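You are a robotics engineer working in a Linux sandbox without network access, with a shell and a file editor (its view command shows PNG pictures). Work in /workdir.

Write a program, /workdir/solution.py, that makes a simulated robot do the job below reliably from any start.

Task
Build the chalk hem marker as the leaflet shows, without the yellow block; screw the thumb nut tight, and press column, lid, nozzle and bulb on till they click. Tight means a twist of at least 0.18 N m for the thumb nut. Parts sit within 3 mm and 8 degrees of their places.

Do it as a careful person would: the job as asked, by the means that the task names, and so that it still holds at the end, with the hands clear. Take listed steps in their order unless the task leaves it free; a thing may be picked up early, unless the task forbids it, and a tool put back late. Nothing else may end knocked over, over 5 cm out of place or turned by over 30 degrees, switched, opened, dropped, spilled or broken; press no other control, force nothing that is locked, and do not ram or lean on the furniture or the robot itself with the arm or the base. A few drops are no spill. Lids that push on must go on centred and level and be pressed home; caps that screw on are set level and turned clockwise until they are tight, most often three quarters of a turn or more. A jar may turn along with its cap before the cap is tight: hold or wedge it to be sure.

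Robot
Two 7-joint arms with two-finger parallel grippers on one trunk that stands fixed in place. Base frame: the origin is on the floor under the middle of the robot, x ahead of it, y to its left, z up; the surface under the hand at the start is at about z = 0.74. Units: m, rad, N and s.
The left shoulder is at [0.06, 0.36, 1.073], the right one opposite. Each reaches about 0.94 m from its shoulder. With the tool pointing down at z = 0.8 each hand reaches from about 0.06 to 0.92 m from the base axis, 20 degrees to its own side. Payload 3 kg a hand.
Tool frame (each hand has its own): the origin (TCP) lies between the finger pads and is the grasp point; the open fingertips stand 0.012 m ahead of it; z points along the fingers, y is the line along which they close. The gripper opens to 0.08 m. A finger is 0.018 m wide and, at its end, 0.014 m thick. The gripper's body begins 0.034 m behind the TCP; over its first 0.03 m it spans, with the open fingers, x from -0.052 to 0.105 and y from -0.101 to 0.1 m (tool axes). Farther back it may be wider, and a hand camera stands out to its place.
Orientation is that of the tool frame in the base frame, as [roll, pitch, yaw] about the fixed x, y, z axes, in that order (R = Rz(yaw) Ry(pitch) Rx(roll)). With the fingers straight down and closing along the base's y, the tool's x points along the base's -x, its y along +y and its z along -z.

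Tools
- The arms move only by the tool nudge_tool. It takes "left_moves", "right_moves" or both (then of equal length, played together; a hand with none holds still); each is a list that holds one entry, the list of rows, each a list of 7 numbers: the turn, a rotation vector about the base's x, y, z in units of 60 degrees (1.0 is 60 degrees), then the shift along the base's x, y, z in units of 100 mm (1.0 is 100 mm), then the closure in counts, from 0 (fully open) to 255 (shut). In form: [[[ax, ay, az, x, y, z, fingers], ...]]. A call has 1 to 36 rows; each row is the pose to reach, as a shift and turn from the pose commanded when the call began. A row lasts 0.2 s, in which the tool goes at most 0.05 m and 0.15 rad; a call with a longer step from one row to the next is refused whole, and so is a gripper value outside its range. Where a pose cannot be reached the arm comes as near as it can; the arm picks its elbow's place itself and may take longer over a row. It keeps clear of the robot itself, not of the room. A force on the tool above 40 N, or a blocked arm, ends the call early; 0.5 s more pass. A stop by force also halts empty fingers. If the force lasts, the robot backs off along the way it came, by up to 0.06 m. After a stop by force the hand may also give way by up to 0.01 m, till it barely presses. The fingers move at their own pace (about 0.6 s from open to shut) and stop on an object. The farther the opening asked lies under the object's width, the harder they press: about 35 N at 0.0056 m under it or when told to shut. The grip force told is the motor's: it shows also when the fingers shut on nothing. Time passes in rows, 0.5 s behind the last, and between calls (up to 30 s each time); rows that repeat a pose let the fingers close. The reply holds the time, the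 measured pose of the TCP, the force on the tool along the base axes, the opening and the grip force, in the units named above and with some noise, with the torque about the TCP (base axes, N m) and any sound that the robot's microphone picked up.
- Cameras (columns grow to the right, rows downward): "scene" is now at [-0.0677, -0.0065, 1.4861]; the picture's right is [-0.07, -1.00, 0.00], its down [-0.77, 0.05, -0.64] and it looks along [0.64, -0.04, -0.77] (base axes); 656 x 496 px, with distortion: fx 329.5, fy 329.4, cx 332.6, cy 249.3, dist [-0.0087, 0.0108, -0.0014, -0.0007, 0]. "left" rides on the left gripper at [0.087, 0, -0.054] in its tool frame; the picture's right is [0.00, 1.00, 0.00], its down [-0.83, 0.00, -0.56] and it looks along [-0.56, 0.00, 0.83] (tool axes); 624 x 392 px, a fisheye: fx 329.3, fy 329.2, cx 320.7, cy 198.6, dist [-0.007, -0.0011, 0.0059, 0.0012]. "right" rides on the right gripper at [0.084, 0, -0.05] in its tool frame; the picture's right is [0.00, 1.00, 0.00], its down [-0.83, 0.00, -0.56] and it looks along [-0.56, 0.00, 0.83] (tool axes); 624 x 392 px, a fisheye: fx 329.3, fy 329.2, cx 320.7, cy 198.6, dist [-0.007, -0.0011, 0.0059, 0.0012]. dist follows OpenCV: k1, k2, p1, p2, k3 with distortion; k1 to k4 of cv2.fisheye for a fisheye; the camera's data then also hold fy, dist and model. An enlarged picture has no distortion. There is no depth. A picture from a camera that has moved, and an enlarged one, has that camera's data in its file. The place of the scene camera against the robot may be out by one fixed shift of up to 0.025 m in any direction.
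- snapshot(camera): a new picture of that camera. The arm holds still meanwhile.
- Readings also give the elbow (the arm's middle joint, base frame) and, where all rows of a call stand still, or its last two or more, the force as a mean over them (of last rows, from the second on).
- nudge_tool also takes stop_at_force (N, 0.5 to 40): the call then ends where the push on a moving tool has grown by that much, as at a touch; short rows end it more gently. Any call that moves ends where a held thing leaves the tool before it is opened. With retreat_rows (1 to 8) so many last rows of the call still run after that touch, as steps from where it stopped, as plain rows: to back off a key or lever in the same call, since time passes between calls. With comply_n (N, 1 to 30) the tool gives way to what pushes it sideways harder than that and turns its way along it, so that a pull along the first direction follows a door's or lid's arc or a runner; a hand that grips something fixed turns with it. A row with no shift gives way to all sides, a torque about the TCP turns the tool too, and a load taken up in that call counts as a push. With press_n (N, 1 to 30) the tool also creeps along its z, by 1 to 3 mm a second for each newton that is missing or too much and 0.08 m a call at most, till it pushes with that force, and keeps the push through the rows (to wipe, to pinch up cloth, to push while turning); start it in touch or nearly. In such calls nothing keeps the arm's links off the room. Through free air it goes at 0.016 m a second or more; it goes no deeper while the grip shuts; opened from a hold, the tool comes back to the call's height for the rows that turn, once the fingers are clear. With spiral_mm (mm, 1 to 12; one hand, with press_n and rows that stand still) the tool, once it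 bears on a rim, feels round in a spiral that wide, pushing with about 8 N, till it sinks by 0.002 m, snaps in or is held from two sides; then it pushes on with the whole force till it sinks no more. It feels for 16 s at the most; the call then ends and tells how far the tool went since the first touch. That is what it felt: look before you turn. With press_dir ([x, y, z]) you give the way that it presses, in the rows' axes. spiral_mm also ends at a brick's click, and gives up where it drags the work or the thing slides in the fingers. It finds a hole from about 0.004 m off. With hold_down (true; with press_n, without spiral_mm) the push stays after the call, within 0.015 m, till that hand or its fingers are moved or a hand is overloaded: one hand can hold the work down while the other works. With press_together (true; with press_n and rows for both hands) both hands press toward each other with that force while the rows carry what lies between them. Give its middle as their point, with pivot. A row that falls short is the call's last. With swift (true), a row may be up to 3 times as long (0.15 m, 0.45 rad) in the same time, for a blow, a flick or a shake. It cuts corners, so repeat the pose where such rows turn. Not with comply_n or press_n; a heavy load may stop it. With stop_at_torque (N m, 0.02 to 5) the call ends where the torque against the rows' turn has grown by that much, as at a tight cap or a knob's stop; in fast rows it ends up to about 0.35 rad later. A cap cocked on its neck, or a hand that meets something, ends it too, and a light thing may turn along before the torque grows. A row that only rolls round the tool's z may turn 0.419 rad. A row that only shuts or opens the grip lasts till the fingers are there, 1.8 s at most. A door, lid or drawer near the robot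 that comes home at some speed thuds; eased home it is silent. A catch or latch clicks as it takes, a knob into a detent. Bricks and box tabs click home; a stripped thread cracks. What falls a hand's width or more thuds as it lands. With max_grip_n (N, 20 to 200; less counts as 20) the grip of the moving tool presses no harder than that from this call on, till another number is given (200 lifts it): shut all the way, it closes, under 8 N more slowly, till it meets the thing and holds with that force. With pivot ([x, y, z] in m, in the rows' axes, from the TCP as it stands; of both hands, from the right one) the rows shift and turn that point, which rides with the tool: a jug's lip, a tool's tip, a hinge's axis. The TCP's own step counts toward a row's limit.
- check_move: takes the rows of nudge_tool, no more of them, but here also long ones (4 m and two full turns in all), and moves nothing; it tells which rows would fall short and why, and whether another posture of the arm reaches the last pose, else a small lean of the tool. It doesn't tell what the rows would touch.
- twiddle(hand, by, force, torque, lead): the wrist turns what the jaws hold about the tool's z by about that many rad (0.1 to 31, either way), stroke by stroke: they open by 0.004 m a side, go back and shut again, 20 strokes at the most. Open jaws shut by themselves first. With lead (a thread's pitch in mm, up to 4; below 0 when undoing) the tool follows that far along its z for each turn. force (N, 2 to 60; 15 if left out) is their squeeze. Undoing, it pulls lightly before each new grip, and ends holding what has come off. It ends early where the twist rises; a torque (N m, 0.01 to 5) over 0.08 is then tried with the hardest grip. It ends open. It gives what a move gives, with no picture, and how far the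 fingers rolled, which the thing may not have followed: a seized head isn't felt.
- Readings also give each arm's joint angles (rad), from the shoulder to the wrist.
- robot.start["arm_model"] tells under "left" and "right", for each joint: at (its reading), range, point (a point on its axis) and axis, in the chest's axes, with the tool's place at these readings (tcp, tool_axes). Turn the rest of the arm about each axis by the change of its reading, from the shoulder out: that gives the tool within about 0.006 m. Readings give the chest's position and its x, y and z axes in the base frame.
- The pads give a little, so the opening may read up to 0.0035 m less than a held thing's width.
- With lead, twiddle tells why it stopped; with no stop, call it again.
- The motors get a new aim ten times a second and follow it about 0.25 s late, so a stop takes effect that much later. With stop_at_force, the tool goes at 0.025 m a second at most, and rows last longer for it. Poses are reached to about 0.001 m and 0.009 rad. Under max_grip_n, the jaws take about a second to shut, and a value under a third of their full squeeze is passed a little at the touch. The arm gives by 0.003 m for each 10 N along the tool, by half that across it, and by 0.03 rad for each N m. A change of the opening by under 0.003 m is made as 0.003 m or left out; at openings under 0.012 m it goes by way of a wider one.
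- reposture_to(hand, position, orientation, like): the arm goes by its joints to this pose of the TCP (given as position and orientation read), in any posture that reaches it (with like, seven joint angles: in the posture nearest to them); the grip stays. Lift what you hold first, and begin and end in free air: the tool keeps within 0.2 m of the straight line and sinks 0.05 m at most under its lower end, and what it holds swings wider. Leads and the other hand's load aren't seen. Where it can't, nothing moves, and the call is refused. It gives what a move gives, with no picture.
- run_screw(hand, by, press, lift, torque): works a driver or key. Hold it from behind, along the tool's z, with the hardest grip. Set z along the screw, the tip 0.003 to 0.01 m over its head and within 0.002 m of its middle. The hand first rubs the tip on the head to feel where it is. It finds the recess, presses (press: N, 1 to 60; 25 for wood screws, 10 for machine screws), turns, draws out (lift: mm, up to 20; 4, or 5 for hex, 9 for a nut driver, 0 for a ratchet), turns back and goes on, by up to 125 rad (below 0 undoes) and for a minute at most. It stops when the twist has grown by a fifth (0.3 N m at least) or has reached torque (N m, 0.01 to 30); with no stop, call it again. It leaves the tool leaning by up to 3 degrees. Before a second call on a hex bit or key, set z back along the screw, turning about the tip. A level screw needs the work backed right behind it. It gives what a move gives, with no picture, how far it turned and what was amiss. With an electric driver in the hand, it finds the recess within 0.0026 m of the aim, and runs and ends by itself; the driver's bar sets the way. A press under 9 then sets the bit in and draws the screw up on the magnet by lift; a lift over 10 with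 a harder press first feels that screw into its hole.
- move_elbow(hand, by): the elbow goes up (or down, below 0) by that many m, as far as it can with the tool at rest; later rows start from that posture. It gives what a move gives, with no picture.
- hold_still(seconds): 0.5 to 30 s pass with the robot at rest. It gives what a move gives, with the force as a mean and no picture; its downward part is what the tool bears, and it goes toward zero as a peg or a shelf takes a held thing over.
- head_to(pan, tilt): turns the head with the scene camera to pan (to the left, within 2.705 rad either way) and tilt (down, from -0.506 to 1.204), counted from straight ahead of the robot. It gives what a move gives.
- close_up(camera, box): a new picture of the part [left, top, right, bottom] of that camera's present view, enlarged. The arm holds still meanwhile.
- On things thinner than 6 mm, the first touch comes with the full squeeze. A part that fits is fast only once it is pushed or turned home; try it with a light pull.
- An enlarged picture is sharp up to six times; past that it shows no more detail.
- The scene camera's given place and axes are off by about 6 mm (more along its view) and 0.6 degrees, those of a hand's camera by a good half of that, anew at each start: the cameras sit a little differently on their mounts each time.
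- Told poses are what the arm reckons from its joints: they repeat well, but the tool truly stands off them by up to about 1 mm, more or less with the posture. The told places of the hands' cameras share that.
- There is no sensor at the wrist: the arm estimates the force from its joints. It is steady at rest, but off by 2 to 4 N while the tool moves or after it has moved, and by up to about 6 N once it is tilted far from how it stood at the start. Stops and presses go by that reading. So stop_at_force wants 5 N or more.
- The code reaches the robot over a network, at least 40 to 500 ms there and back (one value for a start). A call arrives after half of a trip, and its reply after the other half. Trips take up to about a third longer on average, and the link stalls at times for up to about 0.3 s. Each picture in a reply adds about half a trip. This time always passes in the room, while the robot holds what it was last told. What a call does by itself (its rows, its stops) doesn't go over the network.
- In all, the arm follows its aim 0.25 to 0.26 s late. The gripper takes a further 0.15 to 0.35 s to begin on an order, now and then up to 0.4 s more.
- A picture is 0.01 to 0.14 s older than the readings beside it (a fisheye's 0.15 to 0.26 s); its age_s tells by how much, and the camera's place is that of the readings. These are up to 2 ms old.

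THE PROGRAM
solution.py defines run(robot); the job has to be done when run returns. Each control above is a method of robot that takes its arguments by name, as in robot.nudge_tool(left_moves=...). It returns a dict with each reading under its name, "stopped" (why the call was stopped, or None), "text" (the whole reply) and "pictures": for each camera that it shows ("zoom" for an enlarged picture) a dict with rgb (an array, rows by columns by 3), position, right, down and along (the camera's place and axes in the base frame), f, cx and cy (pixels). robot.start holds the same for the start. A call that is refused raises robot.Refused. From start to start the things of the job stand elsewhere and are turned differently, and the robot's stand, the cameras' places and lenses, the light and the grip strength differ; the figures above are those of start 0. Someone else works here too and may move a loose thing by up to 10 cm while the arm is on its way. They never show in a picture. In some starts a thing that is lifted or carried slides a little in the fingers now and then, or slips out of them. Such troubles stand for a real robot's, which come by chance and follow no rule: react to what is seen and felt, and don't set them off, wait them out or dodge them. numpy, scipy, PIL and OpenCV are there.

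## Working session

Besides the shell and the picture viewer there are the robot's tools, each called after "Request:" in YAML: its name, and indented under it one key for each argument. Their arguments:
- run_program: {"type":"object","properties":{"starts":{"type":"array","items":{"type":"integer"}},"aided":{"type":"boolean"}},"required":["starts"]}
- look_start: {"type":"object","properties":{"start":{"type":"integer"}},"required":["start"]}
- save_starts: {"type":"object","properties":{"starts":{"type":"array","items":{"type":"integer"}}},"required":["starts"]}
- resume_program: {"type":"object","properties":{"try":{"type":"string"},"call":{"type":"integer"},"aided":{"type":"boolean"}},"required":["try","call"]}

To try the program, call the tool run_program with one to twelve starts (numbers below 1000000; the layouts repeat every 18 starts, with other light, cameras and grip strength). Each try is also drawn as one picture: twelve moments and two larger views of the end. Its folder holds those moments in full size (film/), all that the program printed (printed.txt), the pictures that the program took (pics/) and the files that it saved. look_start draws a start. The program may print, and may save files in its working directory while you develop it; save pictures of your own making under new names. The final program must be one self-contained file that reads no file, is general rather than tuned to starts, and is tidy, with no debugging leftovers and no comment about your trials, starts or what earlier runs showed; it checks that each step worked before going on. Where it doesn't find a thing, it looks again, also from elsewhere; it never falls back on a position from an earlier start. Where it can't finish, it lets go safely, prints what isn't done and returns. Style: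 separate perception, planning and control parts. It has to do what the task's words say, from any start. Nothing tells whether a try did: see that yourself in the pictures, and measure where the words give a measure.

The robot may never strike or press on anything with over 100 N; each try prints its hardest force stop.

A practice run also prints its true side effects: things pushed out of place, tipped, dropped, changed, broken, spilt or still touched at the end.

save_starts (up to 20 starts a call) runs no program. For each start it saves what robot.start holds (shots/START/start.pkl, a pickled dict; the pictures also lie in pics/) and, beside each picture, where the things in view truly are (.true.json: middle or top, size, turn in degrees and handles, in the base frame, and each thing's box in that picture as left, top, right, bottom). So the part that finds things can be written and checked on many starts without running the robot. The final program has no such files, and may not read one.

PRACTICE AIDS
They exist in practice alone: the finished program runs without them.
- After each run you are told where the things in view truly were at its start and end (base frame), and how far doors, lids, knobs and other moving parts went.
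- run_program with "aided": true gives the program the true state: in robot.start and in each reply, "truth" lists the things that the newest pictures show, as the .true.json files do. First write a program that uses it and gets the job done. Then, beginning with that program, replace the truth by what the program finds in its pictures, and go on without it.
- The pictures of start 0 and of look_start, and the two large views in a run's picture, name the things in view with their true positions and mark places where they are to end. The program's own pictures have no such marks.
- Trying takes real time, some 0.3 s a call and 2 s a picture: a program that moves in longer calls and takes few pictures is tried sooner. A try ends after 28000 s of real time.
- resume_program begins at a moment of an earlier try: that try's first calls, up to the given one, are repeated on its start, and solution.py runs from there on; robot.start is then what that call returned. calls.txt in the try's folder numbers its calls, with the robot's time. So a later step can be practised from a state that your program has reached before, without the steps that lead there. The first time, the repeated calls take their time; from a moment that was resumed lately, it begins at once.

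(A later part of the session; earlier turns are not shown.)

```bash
            print(f"The {step.name} sits in its place and was pressed, but no click was heard.")

    def screw(self, arm, step):
        """Turns the nut that sits on its stud down till it is tight."""
        seat = self.world.poses[step.name]
        pose = plan_upright(arm.model, arm.tool, seat[:3, 3] + (FINGERTIP + 2.5 * MM) * Z, Obstacles(self.world), 0.045)
        if pose is None:
            raise Trouble("the nut cannot be reached from above")
        arm.opening = 0.045
        self.rig.go(arm, shifted(pose, 0.025 * Z))
        arm.creep(pose, TOUCH)
        stops = 0
        for _ in range(8):
            reply = arm.twiddle(13, TWIST)
            NOTE("twiddle", DELTA(pose, arm.tool), EXTRA(reply))
            if reply["stopped"] and "torque" not in reply["stopped"]:
                break
            stops = stops + 1 if reply["stopped"] else 0
            if stops == 2:
                break
            arm.glide(shifted(arm.aim, (pose - arm.aim)[2, 3] * Z))
        arm.glide(shifted(arm.aim, 0.04 * Z), settle=SETTLE)
        if stops < 2:
            del self.world.poses[step.name]
            raise Trouble("the nut did not get tight")

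    def top_of(self, step):
        return carry(self.world.poses[step.name], SHAPES[step.name].corners[:, 2].max() * Z)


E
cat > src/90_job.py <<'E'
# =============================================================================
# The job
# =============================================================================

TRIES = 8       # how often a step is begun anew


class Job:
    def __init__(self, robot):
        self.rig = Rig(robot)
        self.world = self.rig.world
        self.lookout = Lookout(self.rig)
        self.handler = Handler(self.rig, self.lookout)
        self.taken = None       # the part that was picked up last, and where it lay

    def build(self):
        self.lookout.survey()
        for step in STEPS:
            self.do(step)
        self.rig.park()

    def do(self, step):
        troubled = False
        for _ in range(TRIES):
            try:
                if troubled:
                    self.put_back()
                    self.lookout.refresh()
                troubled = False
                if step.name not in self.world.built:
                    self.transfer(step)
                if step.name in self.world.built:
                    return
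            except Trouble as trouble:
                print(f"Looking again: {trouble}.")
                troubled = True
        raise Trouble(f"the {step.name} could not be fitted")

    def transfer(self, step):
        """Takes a step's part, and fits it or sets it down for a better grip."""
        transfer = self.handler.approach(step.name)
        arm = self.rig.arms[transfer.hand]
        self.taken = step.name, transfer.pick @ inverse(transfer.grip.tool)
        self.handler.grasp(arm, step.name, transfer)
        if transfer.final:
            self.handler.fit(arm, step, transfer)
        else:
            self.handler.set_down(arm, step.name, transfer.goal)

    def put_back(self):
        for arm in self.rig.arms.values():
            if arm.cargo:
                self.handler.set_down(arm, *self.taken)


def run(robot):
    try:
        Job(robot).build()
    except Trouble as trouble:
        print(f"Not done: {trouble}.")


E
python3 - <<'E'
def sub(f,a,b):
    s=open(f).read(); assert a in s,(f,a); open(f,'w').write(s.replace(a,b))
sub('/workdir/src/70_control.py','''        return reply


class Camera''','''        return reply

    def clicked(self, since):
        """Whether a click is among the sounds from this one on."""
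        return any("snap" in sound or "click" in sound for sound in self.sounds[since:])


class Camera''')
sub('/workdir/src/50_arm.py','''OPEN = 0.08     # the widest opening of the fingers
''','''OPEN = 0.08         # the widest opening of the fingers
FINGERTIP = 0.012   # how far their tips stand ahead of the TCP
''')
sub('/workdir/src/28_steps.py','''TWO_WAY_UP =''','''GIVE = {"bulb": 16 * MM}        # how far a soft part yields in a grip
TWO_WAY_UP =''')
open('/workdir/src/55_route.py','a').write('''def plan_upright(model, tool, position, obstacles, gap):
    """A pose with the fingers straight down at a position, rolled like the tool as far as there is room; or None."""
    poses = np.array([frame(position, turn(yaw * DEG * Z) @ DOWN) for yaw in range(0, 360, 15)])
    comfort = model.solve(poses)[1]
    for k in np.argsort([abs(short_roll(tool, pose)) for pose in poses] + 3 * ramp(comfort, 0.3, 0)):
        if comfort[k] > 0 and min(obstacles.room(poses[k], gap)) > 1 * MM:
            return poses[k]
    return None


''')
f='/workdir/dev/tail.py'
sub(f,"built=r.world.built,","built=r.world.built,doubtful=r.world.doubtful,")
sub(f,"    if step.name not in r.world.built:\n","    if step.name in r.world.built: return\n    if 1:\n")
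sub('/workdir/resume.py',"r.world.built=st['built'];","r.world.built=st['built']; r.world.doubtful=st.get('doubtful',set());")
E
./build.sh dev/tail.py; cd dev; export OMP_NUM_THREADS=1 OPENBLAS_NUM_THREADS=1; cat > t.py <<'E'
from logs import *
S=load(89)
from _sol import *
st=pickle.load(open('/workdir/runs/011_start12/cp_column.pkl','rb'))
w=World(st['board']); w.poses=st['poses']
for step in STEPS:
    print(step.name,{k:(len(v),np.ptp(v,axis=0).round(3)) for k,v in guide_spots(step,w).items()}, lying_flat(step.name,w.poses[step.name],w) is not None)
    w.poses[step.name]=seat_of(step,w); w.built.append(step.name)
E
python3 t.py; python3 -m pyflakes ../solution.py 2>&1 | head
```

```text
column {'base': (9, array([0.014, 0.014, 0.002]))} True
blue block {'column': (65, array([0.006, 0.006, 0.002]))} True
red block {'column': (65, array([0.006, 0.006, 0.002]))} True
carriage {'column': (65, array([0.006, 0.006, 0.002]))} True
sleeve {'column': (65, array([0.006, 0.006, 0.002]))} True
nut {'column': (65, array([0.006, 0.006, 0.002]))} True
jar {'carriage': (64, array([0.039, 0.039, 0.   ]))} True
sieve {'jar': (96, array([0.027, 0.027, 0.001]))} True
lid {'jar': (96, array([0.027, 0.027, 0.001]))} True
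nozzle {'carriage': (10, array([0.025, 0.008, 0.001]))} True
pipe {'lid': (128, array([0.034, 0.034, 0.001])), 'nozzle': (72, array([0.019, 0.019, 0.001]))} False
bulb {'carriage': (33, array([0.006, 0.006, 0.   ]))} True
python3.13: No module named pyflakes
```

```bash
cd /workdir && ls && wc -l src/*.py dev/*.py && cat build.sh && cat src/00_head.py src/10_frames.py
```

```text
build.sh
dev
pics
resume.py
runs
shots
solution.py
src
src_v1
start0
    23 src/00_head.py
    67 src/10_frames.py
   101 src/20_mesh.py
    78 src/25_parts.py
    86 src/27_world.py
   118 src/28_steps.py
   239 src/30_fit.py
   447 src/35_find.py
   166 src/50_arm.py
   116 src/55_route.py
   270 src/60_grasp.py
   206 src/70_control.py
   241 src/80_look.py
   180 src/85_handle.py
    62 src/90_job.py
    18 dev/_resume.py
  2338 dev/_sol.py
    61 dev/bundle.py
    64 dev/bundle2.py
     6 dev/fake.py
     9 dev/lg.py
    63 dev/lib0.py
    23 dev/logs.py
    15 dev/mont.py
    16 dev/parts.py
    45 dev/pm.py
    30 dev/replay.py
     7 dev/sv.py
     8 dev/t.py
    23 dev/t1.py
    14 dev/t2.py
    16 dev/t3.py
    25 dev/t4.py
    34 dev/t5.py
    34 dev/t5b.py
    14 dev/t6.py
    31 dev/t7.py
    27 dev/t8.py
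    28 dev/t9.py
    50 dev/tail.py
    31 dev/tools.py
    37 dev/x_gather.py
    25 dev/x_nut.py
    18 dev/x_parts.py
  5510 total
#!/bin/bash
# build.sh [extra files...] -> solution.py  (no args: final)
cd /workdir; cat src/*.py "$@" > solution.py; python3 -c "import ast;ast.parse(open('solution.py').read())"
"""Builds the chalk hem marker with two arms.

The file has five parts: geometry (frames and the shapes of all things),
perception (finding those shapes in pictures), planning (reach, clearance,
grasps and views), control (moving the arms) and the job itself.
Lengths are in metres, except in the tables of shapes, which are in mm.
"""
import copy
import functools
import itertools
from dataclasses import dataclass, replace

import cv2
import numpy as np
from scipy.spatial import ConvexHull, cKDTree
from scipy.spatial.transform import Rotation

MM = 0.001
DEG = np.pi / 180
HANDS = ("left", "right")
X, Y, Z = np.eye(3)


# =============================================================================
# Geometry: frames
# =============================================================================

def unit(v):
    return v / np.maximum(np.linalg.norm(v, axis=-1, keepdims=True), 1e-12)


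def turn(vector):
    """Rotation matrix of a rotation vector."""
    return Rotation.from_rotvec(vector).as_matrix()


def turn_vector(matrix):
    return Rotation.from_matrix(matrix).as_rotvec()


def swing(a, b):
    """The shortest rotation that takes direction a to direction b."""
    axis = np.cross(a, b)
    return turn(unit(axis) * np.arctan2(np.linalg.norm(axis), np.dot(a, b)))


def frame(position=(0, 0, 0), rotation=None):
    pose = np.eye(4)
    pose[:3, 3] = position
    if rotation is not None:
        pose[:3, :3] = rotation
    return pose


def inverse(pose):
    return frame(-pose[:3, :3].T @ pose[:3, 3], pose[:3, :3].T)


def carry(pose, points):
    """Points given in a frame, expressed in that frame's parent."""
    return np.asarray(points) @ pose[:3, :3].T + pose[:3, 3]


def shifted(pose, shift):
    return frame(pose[:3, 3] + shift, pose[:3, :3])


def turned(pose, rotation, about):
    """The pose after a rotation about a point, both in the parent frame."""
    return frame(about + rotation @ (pose[:3, 3] - about), rotation @ pose[:3, :3])


def level(pose):
    """The nearest pose whose z is upright."""
    return frame(pose[:3, 3], swing(pose[:3, 2], Z) @ pose[:3, :3])


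def angle_between(a, b):
    return float(np.arccos(np.clip(np.dot(unit(a), unit(b)), -1, 1)))


def heading(pose):
    return float(np.arctan2(pose[1, 0], pose[0, 0]))


def ramp(value, low, high):
    """0 at low, 1 at high, linear between; low may be the larger."""
    return np.clip((value - low) / (high - low), 0, 1)
```

```bash
cd /workdir && cat src/25_parts.py src/27_world.py src/28_steps.py
```

```text
def resampled(polygon, pieces):
    """The polygon with each side cut into so many pieces, to loft it to a round outline."""
    ends = np.roll(polygon, -1, 0)
    return np.array([a + (b - a) * k / pieces for a, b in zip(polygon, ends) for k in range(pieces)])


def square_tube(half, height, colour, fillet=0.65):
    return lathe([(half, 0), (half, height), (7.5, height), (7.5, 0)], colour, oblong, fillet=fillet, hollow=True)


def square_peg(half, chamfer, bottom, top, at):
    return lathe([(half, bottom), (half, top - chamfer), (half - chamfer, top)], "any", oblong, at=at)


def rounded_bar(half_x, half_y, bottom, top, radius, colour):
    steps = [(radius * (1 - np.sin(a * DEG)), radius * (1 - np.cos(a * DEG))) for a in (10, 35, 62, 90)]
    levels = [(inset, bottom + rise) for inset, rise in steps] + [(inset, top - rise) for inset, rise in steps[::-1]]
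    return loft([(oblong(half_x - inset, half_y - inset, radius - inset), z) for inset, z in levels], colour)


# Each shape has its origin in the middle of its underside and stands as it does in the marker.
BASE_TOP = 13.1
BASE_PEG, CUP, NOZZLE_PEG, BULB_PEG = (48, 12), (-44, 4), (-44, -36), (-92, 4)
PLATE = [(-14, 19.9), (-29, 26.9), (-100.6, 20.6), (-105.5, 15.8), (-105.5, -12.2), (-56, -47.9), (-30.3, -47.9),
         (-14, -13.7)]
FAN = [(4.9, -9), (-4.9, -9), (-11.9, -33), (-11.9, -35.9), (11.9, -35.9), (11.9, -33)]
BULB = [(8.95, 0), (8.95, 12), (7.95, 12.01), (9.55, 14), (12.5, 18), (15.7, 23), (17.8, 28), (18.9, 33),
        (19, 38), (18.15, 43), (16.5, 47), (13.5, 51), (9.3, 54), (3, 55.9)]
NOZZLE = [(resampled(oblong(half), 6), z) for half, z in ((4.4, 10), (4.4, 0), (9, 0), (9, 49))] \
    + [(np.roll(disc(radius, 24), -3, 0), z) for radius, z in ((4.15, 49), (3.45, 48.3), (3.45, 40))]
SHAPES = {
    "base": Shape(prism(oblong(79.8, 54.85, 14.1), 2.7, BASE_TOP, "green", fillet=0.6),
                  prism(oblong(65, 40), 0, 2.7, "any"),
                  square_peg(7, 1.55, BASE_TOP, 28, BASE_PEG), spacing=4 * MM),
    "column": Shape(prism(oblong(14.1), 0, 18, "any", fillet=0.7),
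                    lathe([(7, 18), (7, 108), (5, 110)], "cream", oblong),
                    lathe([(3, 110), (3, 123.5), (2, 125)], "any")),
    "blue block": Shape(square_tube(13, 28, "blue")),
    "red block": Shape(square_tube(13, 14.1, "red")),
    "yellow block": Shape(square_tube(13, 20, "brass")),
    "carriage": Shape(square_tube(13.95, 30, "green", fillet=0.8),
                      prism(PLATE, 0, 5, "green", fillet=1),
                      lathe([(19.5, 5), (19.5, 15.1), (16.7, 15.1), (16.7, 5)], "green", at=CUP, hollow=True, fillet=0.5),
                      square_peg(4, 1.2, 5, 15, NOZZLE_PEG),
                      lathe([(3.95, 5), (3.95, 12.4), (2.8, 15)], "brass", at=BULB_PEG)),
    "sleeve": Shape(square_tube(11.9, 22.1, "black")),
    "nut": Shape(loft([(resampled(disc(15.1, 12), 3), 0), (resampled(disc(15.1, 12), 3), 11.05),
                       (disc(3.3, 36), 11.05), (disc(3.3, 36), 0)], "brass", hollow=True)),
    "jar": Shape(lathe([(14.7, 0), (16, 1.6), (16, 13), (16, 27), (16, 34), (13.5, 34), (13.5, 41), (12.7, 42),
                        (10.75, 42), (10.75, 26)], ["white"] * 2 + ["blue"] + ["white"] * 5 + ["any"])),
    "sieve": Shape(lathe([(8.85, 0), (9.8, 0.95), (9.8, 13), (8.75, 13), (8.75, 10.5)], "brass")),
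    "lid": Shape(lathe([(17.2, 0), (17.2, 14), (16.2, 15), (4.15, 15), (3.45, 14.3), (3.45, 8), (14, 8), (14, 0)],
                       "black", hollow=True)),
    "nozzle": Shape(loft(NOZZLE, "cream"), prism(FAN, 0, 6.1, "cream", fillet=0.9)),
    "pipe": Shape(rounded_bar(6, 27, 8, 20, 2.5, "brass"),
                  *[lathe([(1.8, 0), (2.75, 1.9), (2.75, 8)], "brass", at=(0, y)) for y in (-20, 20)]),
    "bulb": Shape(lathe(BULB, ["black"] * 2 + ["red"] * 11)),
}

FINGER = Shape(prism([(9, 0), (9, 14), (-9, 14), (-9, 0)], -6.5, 10, "black"),
               loft([([(10.5, 14), (10.5, 26), (-10.5, 26), (-10.5, 14)], -34),
                     ([(10.3, 16), (10.3, 26), (-10.3, 26), (-10.3, 16)], -22),
                     ([(9, 8), (9, 16), (-9, 16), (-9, 8)], -6.5)], "any"))
OPEN_PADS = Shape(*[loft([(side * (oblong(8.8, thick / 2) + (0, 40.05 + thick / 2)), z)
                          for thick, z in ((8.53, -5.2), (9.77, 9.8))], "black") for side in (1, -1)])
PAD_MIDDLE, PAD_HALF = 3 * MM, 8.8 * MM     # the middle of a pad lies this far ahead of the TCP
PALM = Shape(prism(oblong(21, 102), -100, -33, "any"), spacing=20 * MM)


def finger_poses(gap):
    return [frame(side * gap / 2 * Y, np.diag([side, side, 1.0])) for side in (1, -1)]


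def hand_bodies(tool, gap):
    """The parts of a hand that its own camera sees."""
    return [(FINGER, tool @ pose) for pose in finger_poses(gap)] + [(PALM, tool)]


# The work board: origin in the middle of its top, x across it (away from the robot), y along it.
BOARD_HALF = np.array([0.16, 0.40])
BOARD_THICKNESS = 0.009
BOARD_TOP = 0.749
BOARD = Shape(prism(oblong(*BOARD_HALF / MM), -0.2, 0, "grey"), spacing=50 * MM)
BOARD_RIM = np.c_[resampled(oblong(*BOARD_HALF), 200), np.zeros(800)]
SHAPES["rests"] = Shape(prism(oblong(32, 14), 0, 12, "wood", at=(90, -270)),
                        lathe([(3.5, 0), (3.5, 9)], "wood", at=(92, -160)))

# The leaflet leans back on its stand: origin on the table under its lower edge, x away from the robot.
LEAFLET_SHEET = frame(rotation=turn(30 * DEG * Y))
LEAFLET_COLUMNS = np.linspace(-201.5, 201.5, 6) * MM      # the lines between its panels, on the sheet
LEAFLET_ROWS = np.linspace(12, 274, 4) * MM
SHAPES["leaflet"] = Shape(loft([(oblong(96, 210) + (96, 0), 0), (oblong(3, 210) + (156, 0), 265)], "any"),
                          spacing=7 * MM)


DECKS = {"base": ((0, 0, BASE_TOP), (80, 55)), "carriage": ((-58, -8, 5), (47, 34))}


class World:
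    """What is known of the table: the board's pose, and the poses of the things that were found."""

    def __init__(self, board):
        self.board = board
        self.poses = {"rests": board}
        self.built = ["base"]       # the parts that are together
        self.doubtful = set()       # the loose parts that need a closer look before they are taken

    def bodies(self, without=()):
        return [(SHAPES[name], pose) for name, pose in self.poses.items() if name not in without]

    def screens(self, without=()):
        """All that can hide something from a camera."""
        return self.bodies(without) + [(BOARD, shifted(self.board, -MM * Z))]

    def middle(self, name):
        return carry(self.poses[name], SHAPES[name].middle)

    def off_board(self, points):
        """How far points lie outside the board's outline (below 0: inside)."""
        return (np.abs(carry(inverse(self.board), points)[..., :2]) - BOARD_HALF).max(-1)

    def floor(self, points):
        """Height of the board, or of the table beside it, under points."""
        return self.board[2, 3] - BOARD_THICKNESS * (self.off_board(points) > 0)

    def decks(self):
        """The plates of the marker on which a part may come to lie: the middle of each top, and its half sizes."""
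        return [(self.poses[name] @ frame(np.array(middle) * MM), np.array(half) * MM)
                for name, (middle, half) in DECKS.items() if name in self.built and name in self.poses]

    def over_ground(self, points):
        """Distance of points from the table, the board and the decks (below 0: inside)."""
        distance = points[..., 2] - (self.board[2, 3] - BOARD_THICKNESS)
        for top, half in [(self.board, BOARD_HALF)] + self.decks():
            local = carry(inverse(top), points)
            beside, above = (np.abs(local[..., :2]) - half).max(-1), np.maximum(local[..., 2], -12 * MM - local[..., 2])
            outside = np.hypot(np.maximum(beside, 0), np.maximum(above, 0))
            distance = np.minimum(distance, outside + np.minimum(np.maximum(beside, above), 0))
        return distance

    def rested(self, shape, pose):
        """The pose raised or lowered till the shape just touches the board or the table."""
        points = carry(pose, shape.probes)
        return shifted(pose, (self.floor(points) - points[:, 2]).max() * Z)

    def without(self, names):
        """A copy that knows nothing of these things."""
        world = World(self.board)
        world.poses = {name: pose for name, pose in self.poses.items() if name not in names}
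        world.built = [name for name in self.built if name not in names]
        return world

    def move(self, motion):
        self.board = motion @ self.board
        self.poses = {name: motion @ pose for name, pose in self.poses.items()}

    def correct(self, name, pose):
        """Takes a built part's new place and heading; the others follow it along the board."""
        old = self.poses[name]
        spin = turn(turn_vector(pose[:3, :3] @ old[:3, :3].T)[2] * Z)
        motion = turned(frame((pose - old)[:3, 3] * (1, 1, 0)), spin, pose[:3, 3])
        self.poses.update({other: motion @ self.poses[other] for other in self.built})


ROUND = 24      # the symmetry that stands for a round thing


@dataclass
class Pinch:
    """Two faces by which the pads may take a part (lengths in mm)."""
    width: float
    low: float              # the stretch of the part's height that they cover
    high: float
    breadth: float = 0      # half their breadth; 0 on a round part
    spin: float = 0         # the pads close along the part's y, turned so many degrees about its z
    tip: float = 0          # and tipped by so many toward its z


@dataclass
class Step:
    """One step of the leaflet (lengths in mm)."""
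    name: str
    on: str                 # the part that takes it
    place: tuple            # its origin in that part's frame
    entry: float            # how far over its place it first meets what guides it
    symmetry: int           # how many turns about its axis leave it alike
    pinches: list
    drop: float = 0         # how far it may slide down its guide once it is let go
    fixing: str = "rests"   # or "clicks", or "screws"
    righting: float = 20    # let go with this lean (degrees), it settles on its foot

    @property
    def reach(self):
        """How far over its place (m) the part may be when it has gone in as far as it goes freely."""
        return {"rests": self.drop + 2.5, "clicks": 5, "screws": 8.5}[self.fixing] * MM


def square(width, low, high):
    return [Pinch(width, low, high, width / 2, spin) for spin in (0, 90)]


STEPS = [
    Step("column", "base", (*BASE_PEG, 14), 14, 4, square(14, 70, 107)[:1], fixing="clicks", righting=0),
    Step("blue block", "column", (0, 0, 18), 107, 4, square(26, 0, 28)[:1], drop=48),
    Step("red block", "column", (0, 0, 46), 79, 4, square(26, 0, 14)[:1], drop=34),
    Step("carriage", "column", (0, 0, 60), 65, 1, square(28, 12, 30), drop=4, righting=10),
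    Step("sleeve", "column", (0, 0, 90), 35, 4, square(24, 0, 22)[:1]),
    Step("nut", "column", (0, 0, 112), 13, ROUND, [Pinch(29.5, 0, 11)], fixing="screws", righting=30),
    Step("jar", "carriage", (*CUP, 5), 10, ROUND, [Pinch(32, 12, 34)], righting=10),
    Step("sieve", "jar", (0, 0, 26), 16, ROUND, [Pinch(19.6, 1, 13)], drop=13, righting=30),
    Step("lid", "jar", (0, 0, 34), 8, ROUND, [Pinch(34.4, 0, 14)], fixing="clicks", righting=30),
    Step("nozzle", "carriage", (*NOZZLE_PEG, 5), 10, 1, square(18, 16, 49), fixing="clicks", righting=5),
    Step("pipe", "carriage", (-44, -16, 46), 8, 2, [Pinch(12, 10, 18, 10, 90), Pinch(54, 10, 18, 4)], righting=0),
    Step("bulb", "carriage", (*BULB_PEG, 5), 10, ROUND,
         [Pinch(38, 30, 41), Pinch(39.5, 31, 40, tip=25), Pinch(39.5, 31, 40, tip=-25), Pinch(56, 24, 32, 4, tip=90)],
         fixing="clicks", righting=0),
]
STEP_OF = {step.name: step for step in STEPS}
SYMMETRY = {"base": 1, "yellow block": 4, **{step.name: step.symmetry for step in STEPS}}
GIVE = {"bulb": 16 * MM}        # how far a soft part yields in a grip
TWO_WAY_UP = ("blue block", "red block", "yellow block", "sleeve", "nut")
MAIN_COLOUR = {name: COLOURS[np.bincount(SHAPES[name].point_colours)[1:].argmax() + 1] for name in SYMMETRY}
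MAIN_COLOUR["jar"] = "blue"


def spins(symmetry):
    """The poses about z that leave a part of this symmetry alike."""
    return np.array([frame(rotation=turn(2 * np.pi * k / symmetry * Z)) for k in range(symmetry)])


def nearest_spin(pose, symmetry, like):
    """The same part, with its frame spun to agree best with another frame."""
    local = pose[:3, :3].T @ like[:3, :3]
    angle = np.arctan2(local[1, 0] - local[0, 1], local[0, 0] + local[1, 1])
    if symmetry != ROUND:
        angle = np.round(angle * symmetry / (2 * np.pi)) * 2 * np.pi / symmetry
    return pose @ frame(rotation=turn(angle * Z))


def seat_of(step, world):
    """Where a step's part belongs, going by the parts that take it."""
    seat = world.poses[step.on] @ frame(np.array(step.place) * MM)
    if step.name == "pipe":
        ends = [carry(world.poses[name], (0, 0, SHAPES[name].corners[:, 2].max())) for name in ("lid", "nozzle")]
        middle = np.mean(ends, 0)
        rotation = swing(seat[:3, 1], unit(ends[0] - ends[1])) @ seat[:3, :3]
        return frame(middle - step.entry * MM * rotation[:, 2], rotation)
    return seat


def guide_spots(step, world):
    """For each part that takes a step's part, points round the top of its peg or mouth."""
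    seat = seat_of(step, world)
    top = carry(seat, step.entry * MM * Z)
    spots = {}
    for name in ("lid", "nozzle") if step.name == "pipe" else (step.on,):
        points = carry(world.poses[name], SHAPES[name].corners)
        points = points[np.abs(points[:, 2] - top[2]) < 2.5 * MM]
        spots[name] = points[np.linalg.norm(points - top, axis=1) < (0.04 if step.name == "pipe" else 0.021)]
    return spots


def alike(name, pose, like):
    """The pose of the same lying part that is nearest to another, going by the part's symmetry."""
    poses = [pose]
    if name in TWO_WAY_UP:
        poses.append(pose @ turned(np.eye(4), turn(np.pi * X), SHAPES[name].middle))
    return nearest_spin(max(poses, key=lambda option: option[:3, 2] @ like[:3, 2]), SYMMETRY[name], like)


def apart(name, first, second):
    """How far any point of a part is from itself at another pose."""
    corners = SHAPES[name].corners
    return np.linalg.norm(carry(alike(name, first, second), corners) - carry(second, corners), axis=1).max()


def midway(name, first, second):
    second, middle = alike(name, second, first), SHAPES[name].middle
    rotation = turn(turn_vector(second[:3, :3] @ first[:3, :3].T) / 2) @ first[:3, :3]
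    return frame((carry(first, middle) + carry(second, middle)) / 2 - rotation @ middle, rotation)
```

```bash
cd /workdir && cat src/70_control.py src/85_handle.py src/90_job.py
```

```text
# =============================================================================
# Control
# =============================================================================

CALL_ROWS, CALL_TURN = 36, 2.6      # the most that one call takes
SETTLE = 4                          # rows of rest before a picture


class Trouble(Exception):
    """A step did not go as planned; the message says how."""


def camera_pose(picture):
    axes = np.array([picture["right"], picture["down"], picture["along"]], float).T
    return frame(picture["position"], Rotation.from_matrix(axes).as_matrix())


class Link:
    """The robot, with its latest readings."""

    def __init__(self, robot):
        self.robot, self.readings = robot, robot.start
        self.sounds = []        # all that was heard so far

    def call(self, name, **arguments):
        try:
            reply = getattr(self.robot, name)(**arguments)
        except self.robot.Refused as refusal:
            raise Trouble(f"{name} was refused: {refusal}") from refusal
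        if "left_position" in reply:
            self.readings = reply
        if reply.get("heard"):
            self.sounds.append(str(reply["heard"]))
        return reply

    def clicked(self, since):
        """Whether a click is among the sounds from this one on."""
        return any("snap" in sound or "click" in sound for sound in self.sounds[since:])


class Camera:
    """Takes enlarged pictures; told is its nominal mount, and mount the calibrated one."""

    def __init__(self, link, name, told):
        self.link, self.name = link, name
        self.lens = link.robot.start["pictures"][name]
        self.told = self.mount = told
        self.grey = np.full(3, 128.0)

    def pixels(self, local):
        """Where points in the camera's frame fall in its whole picture, near enough to aim by."""
        off_axis = np.linalg.norm(local[:, :2], axis=1, keepdims=True)
        angle = np.arctan2(off_axis, local[:, 2:])
        radius = angle if self.lens.get("model") == "fisheye" else np.tan(np.minimum(angle, 1.4))
        return self.lens["f"] * radius * local[:, :2] / np.maximum(off_axis, 1e-9) + (self.lens["cx"], self.lens["cy"])

    def picture(self, carrier, points, border=8):
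        """A View that shows the points; carrier is the pose of what the camera rides on."""
        size = np.array(self.lens["rgb"].shape[1::-1])
        pixels = np.clip(self.pixels(carry(inverse(carrier @ self.mount), points)), 0, size)
        half = np.maximum(np.ptp(pixels, axis=0) / 2 + border, size.max() / 13)
        middle = np.clip((pixels.min(0) + pixels.max(0)) / 2, 20, size - 20)
        box = np.r_[np.maximum(middle - half, 0), np.minimum(middle + half, size)]
        picture = self.link.call("close_up", camera=self.name, box=[int(round(v)) for v in box])["pictures"]["zoom"]
        return View(picture, camera_pose(picture) @ inverse(self.told), self.mount, self.grey)


class Arm:
    """One arm with its hand and the hand's camera."""

    def __init__(self, link, hand):
        self.link, self.hand = link, hand
        start = link.robot.start
        self.model = ArmModel(start["arm_model"][hand], np.array(start["chest position"]))
        self.camera = Camera(link, hand, inverse(self.tool) @ camera_pose(start["pictures"][hand]))
        self.aim = self.tool        # the pose last commanded
        self.opening = self.gap     # the opening last commanded
        self.cargo = None           # the shape of what it holds, and that part's pose in the tool's frame
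        self.parking = frame((0.43, np.sign(self.model.shoulder[1]) * 0.54, 1.04), DOWN)

    def reading(self, name):
        return self.link.readings[f"{self.hand}_{name}"]

    @property
    def tool(self):
        return frame(self.reading("position"), Rotation.from_euler("xyz", self.reading("orientation")).as_matrix())

    @property
    def gap(self):
        return self.reading("finger_gap")

    @property
    def joints(self):
        return np.array(self.reading("joint angles"))

    @property
    def parked(self):
        return np.linalg.norm((self.tool - self.parking)[:3, 3]) < 0.03

    def rows(self, poses):
        closure = int(round(255 * (1 - np.clip(self.opening / OPEN, 0, 1))))
        return [[*(turn_vector(pose[:3, :3] @ self.aim[:3, :3].T) / (60 * DEG)).round(5).tolist(),
                 *((pose[:3, 3] - self.aim[:3, 3]) / 0.1).round(5).tolist(), closure] for pose in poses]

    def follow(self, poses, settle=0, **options):
        """Runs through the poses, then rests for settle rows; gives the last reply."""
        poses = list(poses) + [poses[-1]] * settle
        while poses:
            turns = [np.linalg.norm(turn_vector(pose[:3, :3] @ self.aim[:3, :3].T)) for pose in poses[:CALL_ROWS]]
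            count = next((k for k, angle in enumerate(turns) if angle > CALL_TURN), len(turns))
            batch, poses = poses[:count], poses[count:]
            reply = self.link.call("nudge_tool", **{f"{self.hand}_moves": [self.rows(batch)]}, **options)
            cut_short = reply["stopped"] or not self.near(batch[-1])
            self.aim = self.tool if cut_short else batch[-1]
            if self.cargo and self.gap < 3 * MM:
                self.cargo = None
                raise Trouble(f"the part slipped out of the {self.hand} hand")
            if cut_short:
                break
        return reply

    def glide(self, goal, step=0.015, settle=0):
        """Goes straight to a pose through free air."""
        if self.follow(straight(self.aim, goal, step), settle)["stopped"]:
            raise Trouble(f"the {self.hand} hand was stopped on its way")

    def near(self, pose, shift=0.012, angle=0.07):
        tool = self.tool
        return (np.linalg.norm(tool[:3, 3] - pose[:3, 3]) < shift
                and np.linalg.norm(turn_vector(tool[:3, :3] @ pose[:3, :3].T)) < angle)

    def creep(self, goal, force, step=4 * MM):
        """Goes slowly toward a pose; tells whether it met something on the way."""
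        return bool(self.follow(straight(self.aim, goal, step), 1, stop_at_force=force)["stopped"])

    def feel(self):
        """Bears down on a rim and feels round for the way in."""
        self.follow([self.aim] * 3, press_n=10, press_dir=[0, 0, -1], spiral_mm=4)
        self.aim = self.tool

    def trim(self, pose):
        """Goes to a pose close by, and takes out what the arm falls short of it."""
        self.glide(pose, 0.01, SETTLE)
        error = (pose - self.tool)[:3, 3]
        if np.linalg.norm(error) > 0.8 * MM:
            self.follow([shifted(self.aim, error)], SETTLE)
            self.aim = pose

    def twiddle(self, by, torque):
        """Turns a nut between the fingers stroke by stroke; gives the reply."""
        reply = self.link.call("twiddle", hand=self.hand, by=by, force=20, torque=torque, lead=1.0)
        self.aim, self.opening = self.tool, self.gap
        return reply

    def set_fingers(self, opening, **options):
        self.opening = opening
        return self.follow([self.aim], settle=1, **options)

    def picture(self, points, border=8):
        view = self.camera.picture(self.tool, points, border)
        view.hand_bodies = hand_bodies(view.tool, self.gap)
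        return view


class Rig:
    """Both arms, moved one at a time and clear of all that is known of the table."""

    def __init__(self, robot):
        self.link = Link(robot)
        self.arms = {hand: Arm(self.link, hand) for hand in HANDS}
        self.models = {hand: arm.model for hand, arm in self.arms.items()}
        self.scene = Camera(self.link, "scene", camera_pose(robot.start["pictures"]["scene"]))
        self.world = World(frame((0.6, 0, BOARD_TOP)))

    def arm_for(self, point):
        """The arm that is out already if the point is near the middle, else the one on its side."""
        busy = [arm for arm in self.arms.values() if not arm.parked and abs(point[1]) < 0.1]
        return busy[0] if busy else self.arms["left" if point[1] > 0 else "right"]

    def go(self, arm, goal):
        """Takes a hand to a pose and lets it come to rest there; the other hand is parked first."""
        self.park(but=arm)
        self.travel(arm, goal, SETTLE)

    def park(self, but=None):
        for arm in self.arms.values():
            if arm is not but and not arm.parked:
                self.travel(arm, arm.parking, 1, 0.03)

    def travel(self, arm, goal, settle, tolerance=1.5 * MM):
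        for _ in range(3):
            rows = plan_route(arm.model, arm.joints, arm.aim, goal, Obstacles(self.world), arm.gap, arm.cargo)
            if rows is None and not (arm.parked or goal is arm.parking):
                self.travel(arm, arm.parking, 1, 0.03)
                continue
            if rows is None:
                break
            if arm.follow(rows, settle)["stopped"]:
                raise Trouble(f"the {arm.hand} hand was stopped on its way")
            if arm.near(goal, tolerance, max(7 * tolerance, 0.02)):
                return
            arm.aim, tolerance = arm.tool, tolerance + 1 * MM
        arm.model.shunned.append(goal)
        raise Trouble(f"the {arm.hand} hand finds no way to where it is needed")


# =============================================================================
# Handling
# =============================================================================

TOUCH = 8               # the force (N) that counts as meeting something
PRESSES = (22, 32)      # the forces (N) with which a click is sought
TWIST = 0.3             # the torque (N m) to which the nut is turned


class Handler:
    """Picks parts up, puts them down and fits them."""

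    def __init__(self, rig, lookout):
        self.rig, self.lookout, self.world = rig, lookout, rig.world

    def approach(self, name):
        """Plans a transfer and brings the open hand behind its grasp, with the part seen from there."""
        world, transfer = self.world, None
        for _ in range(5):
            if name not in world.poses:
                self.lookout.search(name)
            if name in world.doubtful:
                self.lookout.study(name)
                transfer = None
            busy = next((hand for hand, arm in self.rig.arms.items() if not arm.parked), None)
            transfer = transfer or plan_transfer(self.rig.models, world, name, busy)
            if not transfer:
                world.doubtful.add(name)
                raise Trouble(f"there is no way to take the {name}")
            arm = self.rig.arms[transfer.hand]
            NOTE("plan", name, transfer.hand, transfer.final, round(transfer.cost, 1), "slant", round(angle_between(transfer.pick[:3, 2], -Z) / DEG), round(angle_between((transfer.goal @ transfer.grip.tool)[:3, 2], -Z) / DEG), "tcp", (transfer.grip.tool[:3, 3] / MM).round(1))
            arm.opening = transfer.opening
            self.rig.go(arm, backed(transfer.pick, BACK_OFF))
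            self.lookout.inspect(arm, name)
            transfer = adapted(transfer, arm.model, world, name)
            if transfer and name not in world.doubtful and arm.near(backed(transfer.pick, BACK_OFF), 0.012, 0.15):
                return transfer
        raise Trouble(f"the {name} does not keep still")

    def grasp(self, arm, name, transfer):
        arm.opening = transfer.opening
        arm.glide(backed(transfer.pick, BACK_OFF - 0.01), 0.02)
        blocked = arm.creep(transfer.pick, TOUCH) and not arm.near(transfer.pick, 2 * MM)
        if not blocked:
            arm.set_fingers(0)
        NOTE("grasp", name, blocked, arm.gap, arm.reading("finger_force"), DELTA(transfer.pick, arm.tool))
        if blocked or not -GIVE.get(name, 3 * MM) < arm.gap - transfer.grip.width < 2 * MM:
            self.release(arm, transfer.opening, backed(arm.aim, BACK_OFF))
            arm.model.shunned.append(transfer.pick)
            self.world.doubtful.add(name)
            raise Trouble(f"the fingers did not close on the {name}")
        short = carry(inverse(arm.tool), transfer.pick[:3, 3]) * (1, 0, 1)
        arm.cargo = SHAPES[name], shifted(inverse(transfer.grip.tool), short)
        del self.world.poses[name]
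        arm.glide(shifted(arm.aim, 0.02 * Z), 0.01)

    def release(self, arm, opening, retreat):
        arm.cargo = None
        arm.set_fingers(opening)
        arm.glide(retreat, settle=SETTLE)

    def set_down(self, arm, name, goal):
        """Puts the held part down at a pose on the board, or as near to it as it comes."""
        shape = SHAPES[name]
        self.rig.go(arm, shifted(goal, 0.02 * Z) @ inverse(arm.cargo[1]))
        self.lookout.sight_held(arm, name)
        tool = goal @ inverse(arm.cargo[1])
        arm.glide(shifted(tool, 0.012 * Z), 0.01)
        touched = arm.creep(shifted(tool, -3 * MM * Z), 6, 1.5 * MM)
        NOTE("set down", touched, DELTA(tool, arm.tool))
        self.world.poses[name] = pose = self.world.rested(shape, settled(name, arm.tool @ arm.cargo[1]))
        if pose[2, 2] < 0.99:
            self.world.doubtful.add(name)
        self.release(arm, min(arm.gap + 2 * RELEASE, OPEN), backed(arm.aim, BACK_OFF))

    def fit(self, arm, step, transfer):
        """Brings the held part onto its guide and down it, fixes it, lets go and looks at it."""
        world, link, entry = self.world, self.rig.link, step.entry * MM

        def seat():
            return nearest_spin(seat_of(step, world), step.symmetry, transfer.goal)

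        def tool_at(height):
            return shifted(seat(), height * Z) @ inverse(arm.cargo[1])

        heard = len(link.sounds)
        for _ in range(3):
            self.lookout.sight_seat(arm, step, tool_at(entry + HOVER))
            arm.glide(tool_at(entry + HOVER), 0.01)
            arm.trim(tool_at(entry + 3 * MM))
            if self.insert(arm, step, tool_at(0)):
                break
            arm.glide(shifted(arm.aim, (tool_at(entry + HOVER) - arm.aim)[2, 3] * Z), 0.005)
        else:
            arm.model.shunned.append(tool_at(0))
            raise Trouble(f"the {step.name} did not go in")
        if step.fixing == "clicks":
            self.press(arm, heard)
        clear = shifted(arm.aim, (tool_at(entry + HOVER + 0.015) - arm.aim)[2, 3] * Z)
        world.poses[step.name] = seat()
        self.release(arm, transfer.grip.width + RELEASE, clear)
        if step.fixing == "screws":
            self.screw(arm, step)
        if not self.lookout.check_seat(arm, step):
            del world.poses[step.name]
            raise Trouble(f"the {step.name} does not sit in its place")
        if step.fixing == "clicks" and not link.clicked(heard):
            self.press_on_top(arm, step)
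        world.built.append(step.name)

    def insert(self, arm, step, home):
        """Lowers the held part along its guide toward the tool pose home; tells whether it went in."""
        def height():
            return (arm.tool - home)[2, 3]

        lowest = step.drop * MM if step.drop else -4 * MM
        for feels in range(3):
            if feels:
                arm.feel()
                NOTE("feel", DELTA(home, arm.tool), EXTRA(self.rig.link.readings))
            if height() > lowest + 1 * MM and not (feels and height() < step.reach):
                met = arm.creep(shifted(arm.aim, (lowest - height()) * Z), TOUCH, 2 * MM)
                NOTE("down", met, DELTA(home, arm.tool), arm.reading("wrist_force"), self.rig.link.readings.get("heard"))
            if height() < step.reach:
                return True
            if feels and height() > (step.entry - 2) * MM:
                break
        return False

    def press(self, arm, heard):
        """Pushes straight down, each time harder, till a click is heard."""
        for force in PRESSES:
            before = arm.tool
            arm.creep(shifted(arm.aim, -0.018 * Z), force, 1 * MM)
            NOTE("press", force, DELTA(before, arm.tool), arm.reading("wrist_force"), self.rig.link.readings.get("heard"))
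            if self.rig.link.clicked(heard):
                return

    def press_on_top(self, arm, step):
        """Presses a part home with the shut fingers."""
        heard, top = len(self.rig.link.sounds), self.top_of(step)
        pose = plan_upright(arm.model, arm.tool, top + (FINGERTIP + 5 * MM) * Z, Obstacles(self.world, [step.name]), 0)
        if pose is None:
            raise Trouble(f"the {step.name} cannot be pressed from above")
        arm.opening = 0
        self.rig.go(arm, shifted(pose, 0.02 * Z))
        arm.creep(shifted(pose, -8 * MM * Z), TOUCH, 2 * MM)
        self.press(arm, heard)
        arm.glide(shifted(pose, 0.04 * Z))
        if not self.rig.link.clicked(heard):
            print(f"The {step.name} sits in its place and was pressed, but no click was heard.")

    def screw(self, arm, step):
        """Turns the nut that sits on its stud down till it is tight."""
        seat = self.world.poses[step.name]
        pose = plan_upright(arm.model, arm.tool, seat[:3, 3] + (FINGERTIP + 2.5 * MM) * Z, Obstacles(self.world), 0.045)
        if pose is None:
            raise Trouble("the nut cannot be reached from above")
        arm.opening = 0.045
        self.rig.go(arm, shifted(pose, 0.025 * Z))
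        arm.creep(pose, TOUCH)
        stops = 0
        for _ in range(8):
            reply = arm.twiddle(13, TWIST)
            NOTE("twiddle", DELTA(pose, arm.tool), EXTRA(reply))
            if reply["stopped"] and "torque" not in reply["stopped"]:
                break
            stops = stops + 1 if reply["stopped"] else 0
            if stops == 2:
                break
            arm.glide(shifted(arm.aim, (pose - arm.aim)[2, 3] * Z))
        arm.glide(shifted(arm.aim, 0.04 * Z), settle=SETTLE)
        if stops < 2:
            del self.world.poses[step.name]
            raise Trouble("the nut did not get tight")

    def top_of(self, step):
        return carry(self.world.poses[step.name], SHAPES[step.name].corners[:, 2].max() * Z)


# =============================================================================
# The job
# =============================================================================

TRIES = 8       # how often a step is begun anew


class Job:
    def __init__(self, robot):
        self.rig = Rig(robot)
        self.world = self.rig.world
        self.lookout = Lookout(self.rig)
        self.handler = Handler(self.rig, self.lookout)
        self.taken = None       # the part that was picked up last, and where it lay

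    def build(self):
        self.lookout.survey()
        for step in STEPS:
            self.do(step)
        self.rig.park()

    def do(self, step):
        troubled = False
        for _ in range(TRIES):
            try:
                if troubled:
                    self.put_back()
                    self.lookout.refresh()
                troubled = False
                if step.name not in self.world.built:
                    self.transfer(step)
                if step.name in self.world.built:
                    return
            except Trouble as trouble:
                print(f"Looking again: {trouble}.")
                troubled = True
        raise Trouble(f"the {step.name} could not be fitted")

    def transfer(self, step):
        """Takes a step's part, and fits it or sets it down for a better grip."""
        transfer = self.handler.approach(step.name)
        arm = self.rig.arms[transfer.hand]
        self.taken = step.name, transfer.pick @ inverse(transfer.grip.tool)
        self.handler.grasp(arm, step.name, transfer)
        if transfer.final:
            self.handler.fit(arm, step, transfer)
        else:
            self.handler.set_down(arm, step.name, transfer.goal)

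    def put_back(self):
        for arm in self.rig.arms.values():
            if arm.cargo:
                self.handler.set_down(arm, *self.taken)


def run(robot):
    try:
        Job(robot).build()
    except Trouble as trouble:
        print(f"Not done: {trouble}.")
```

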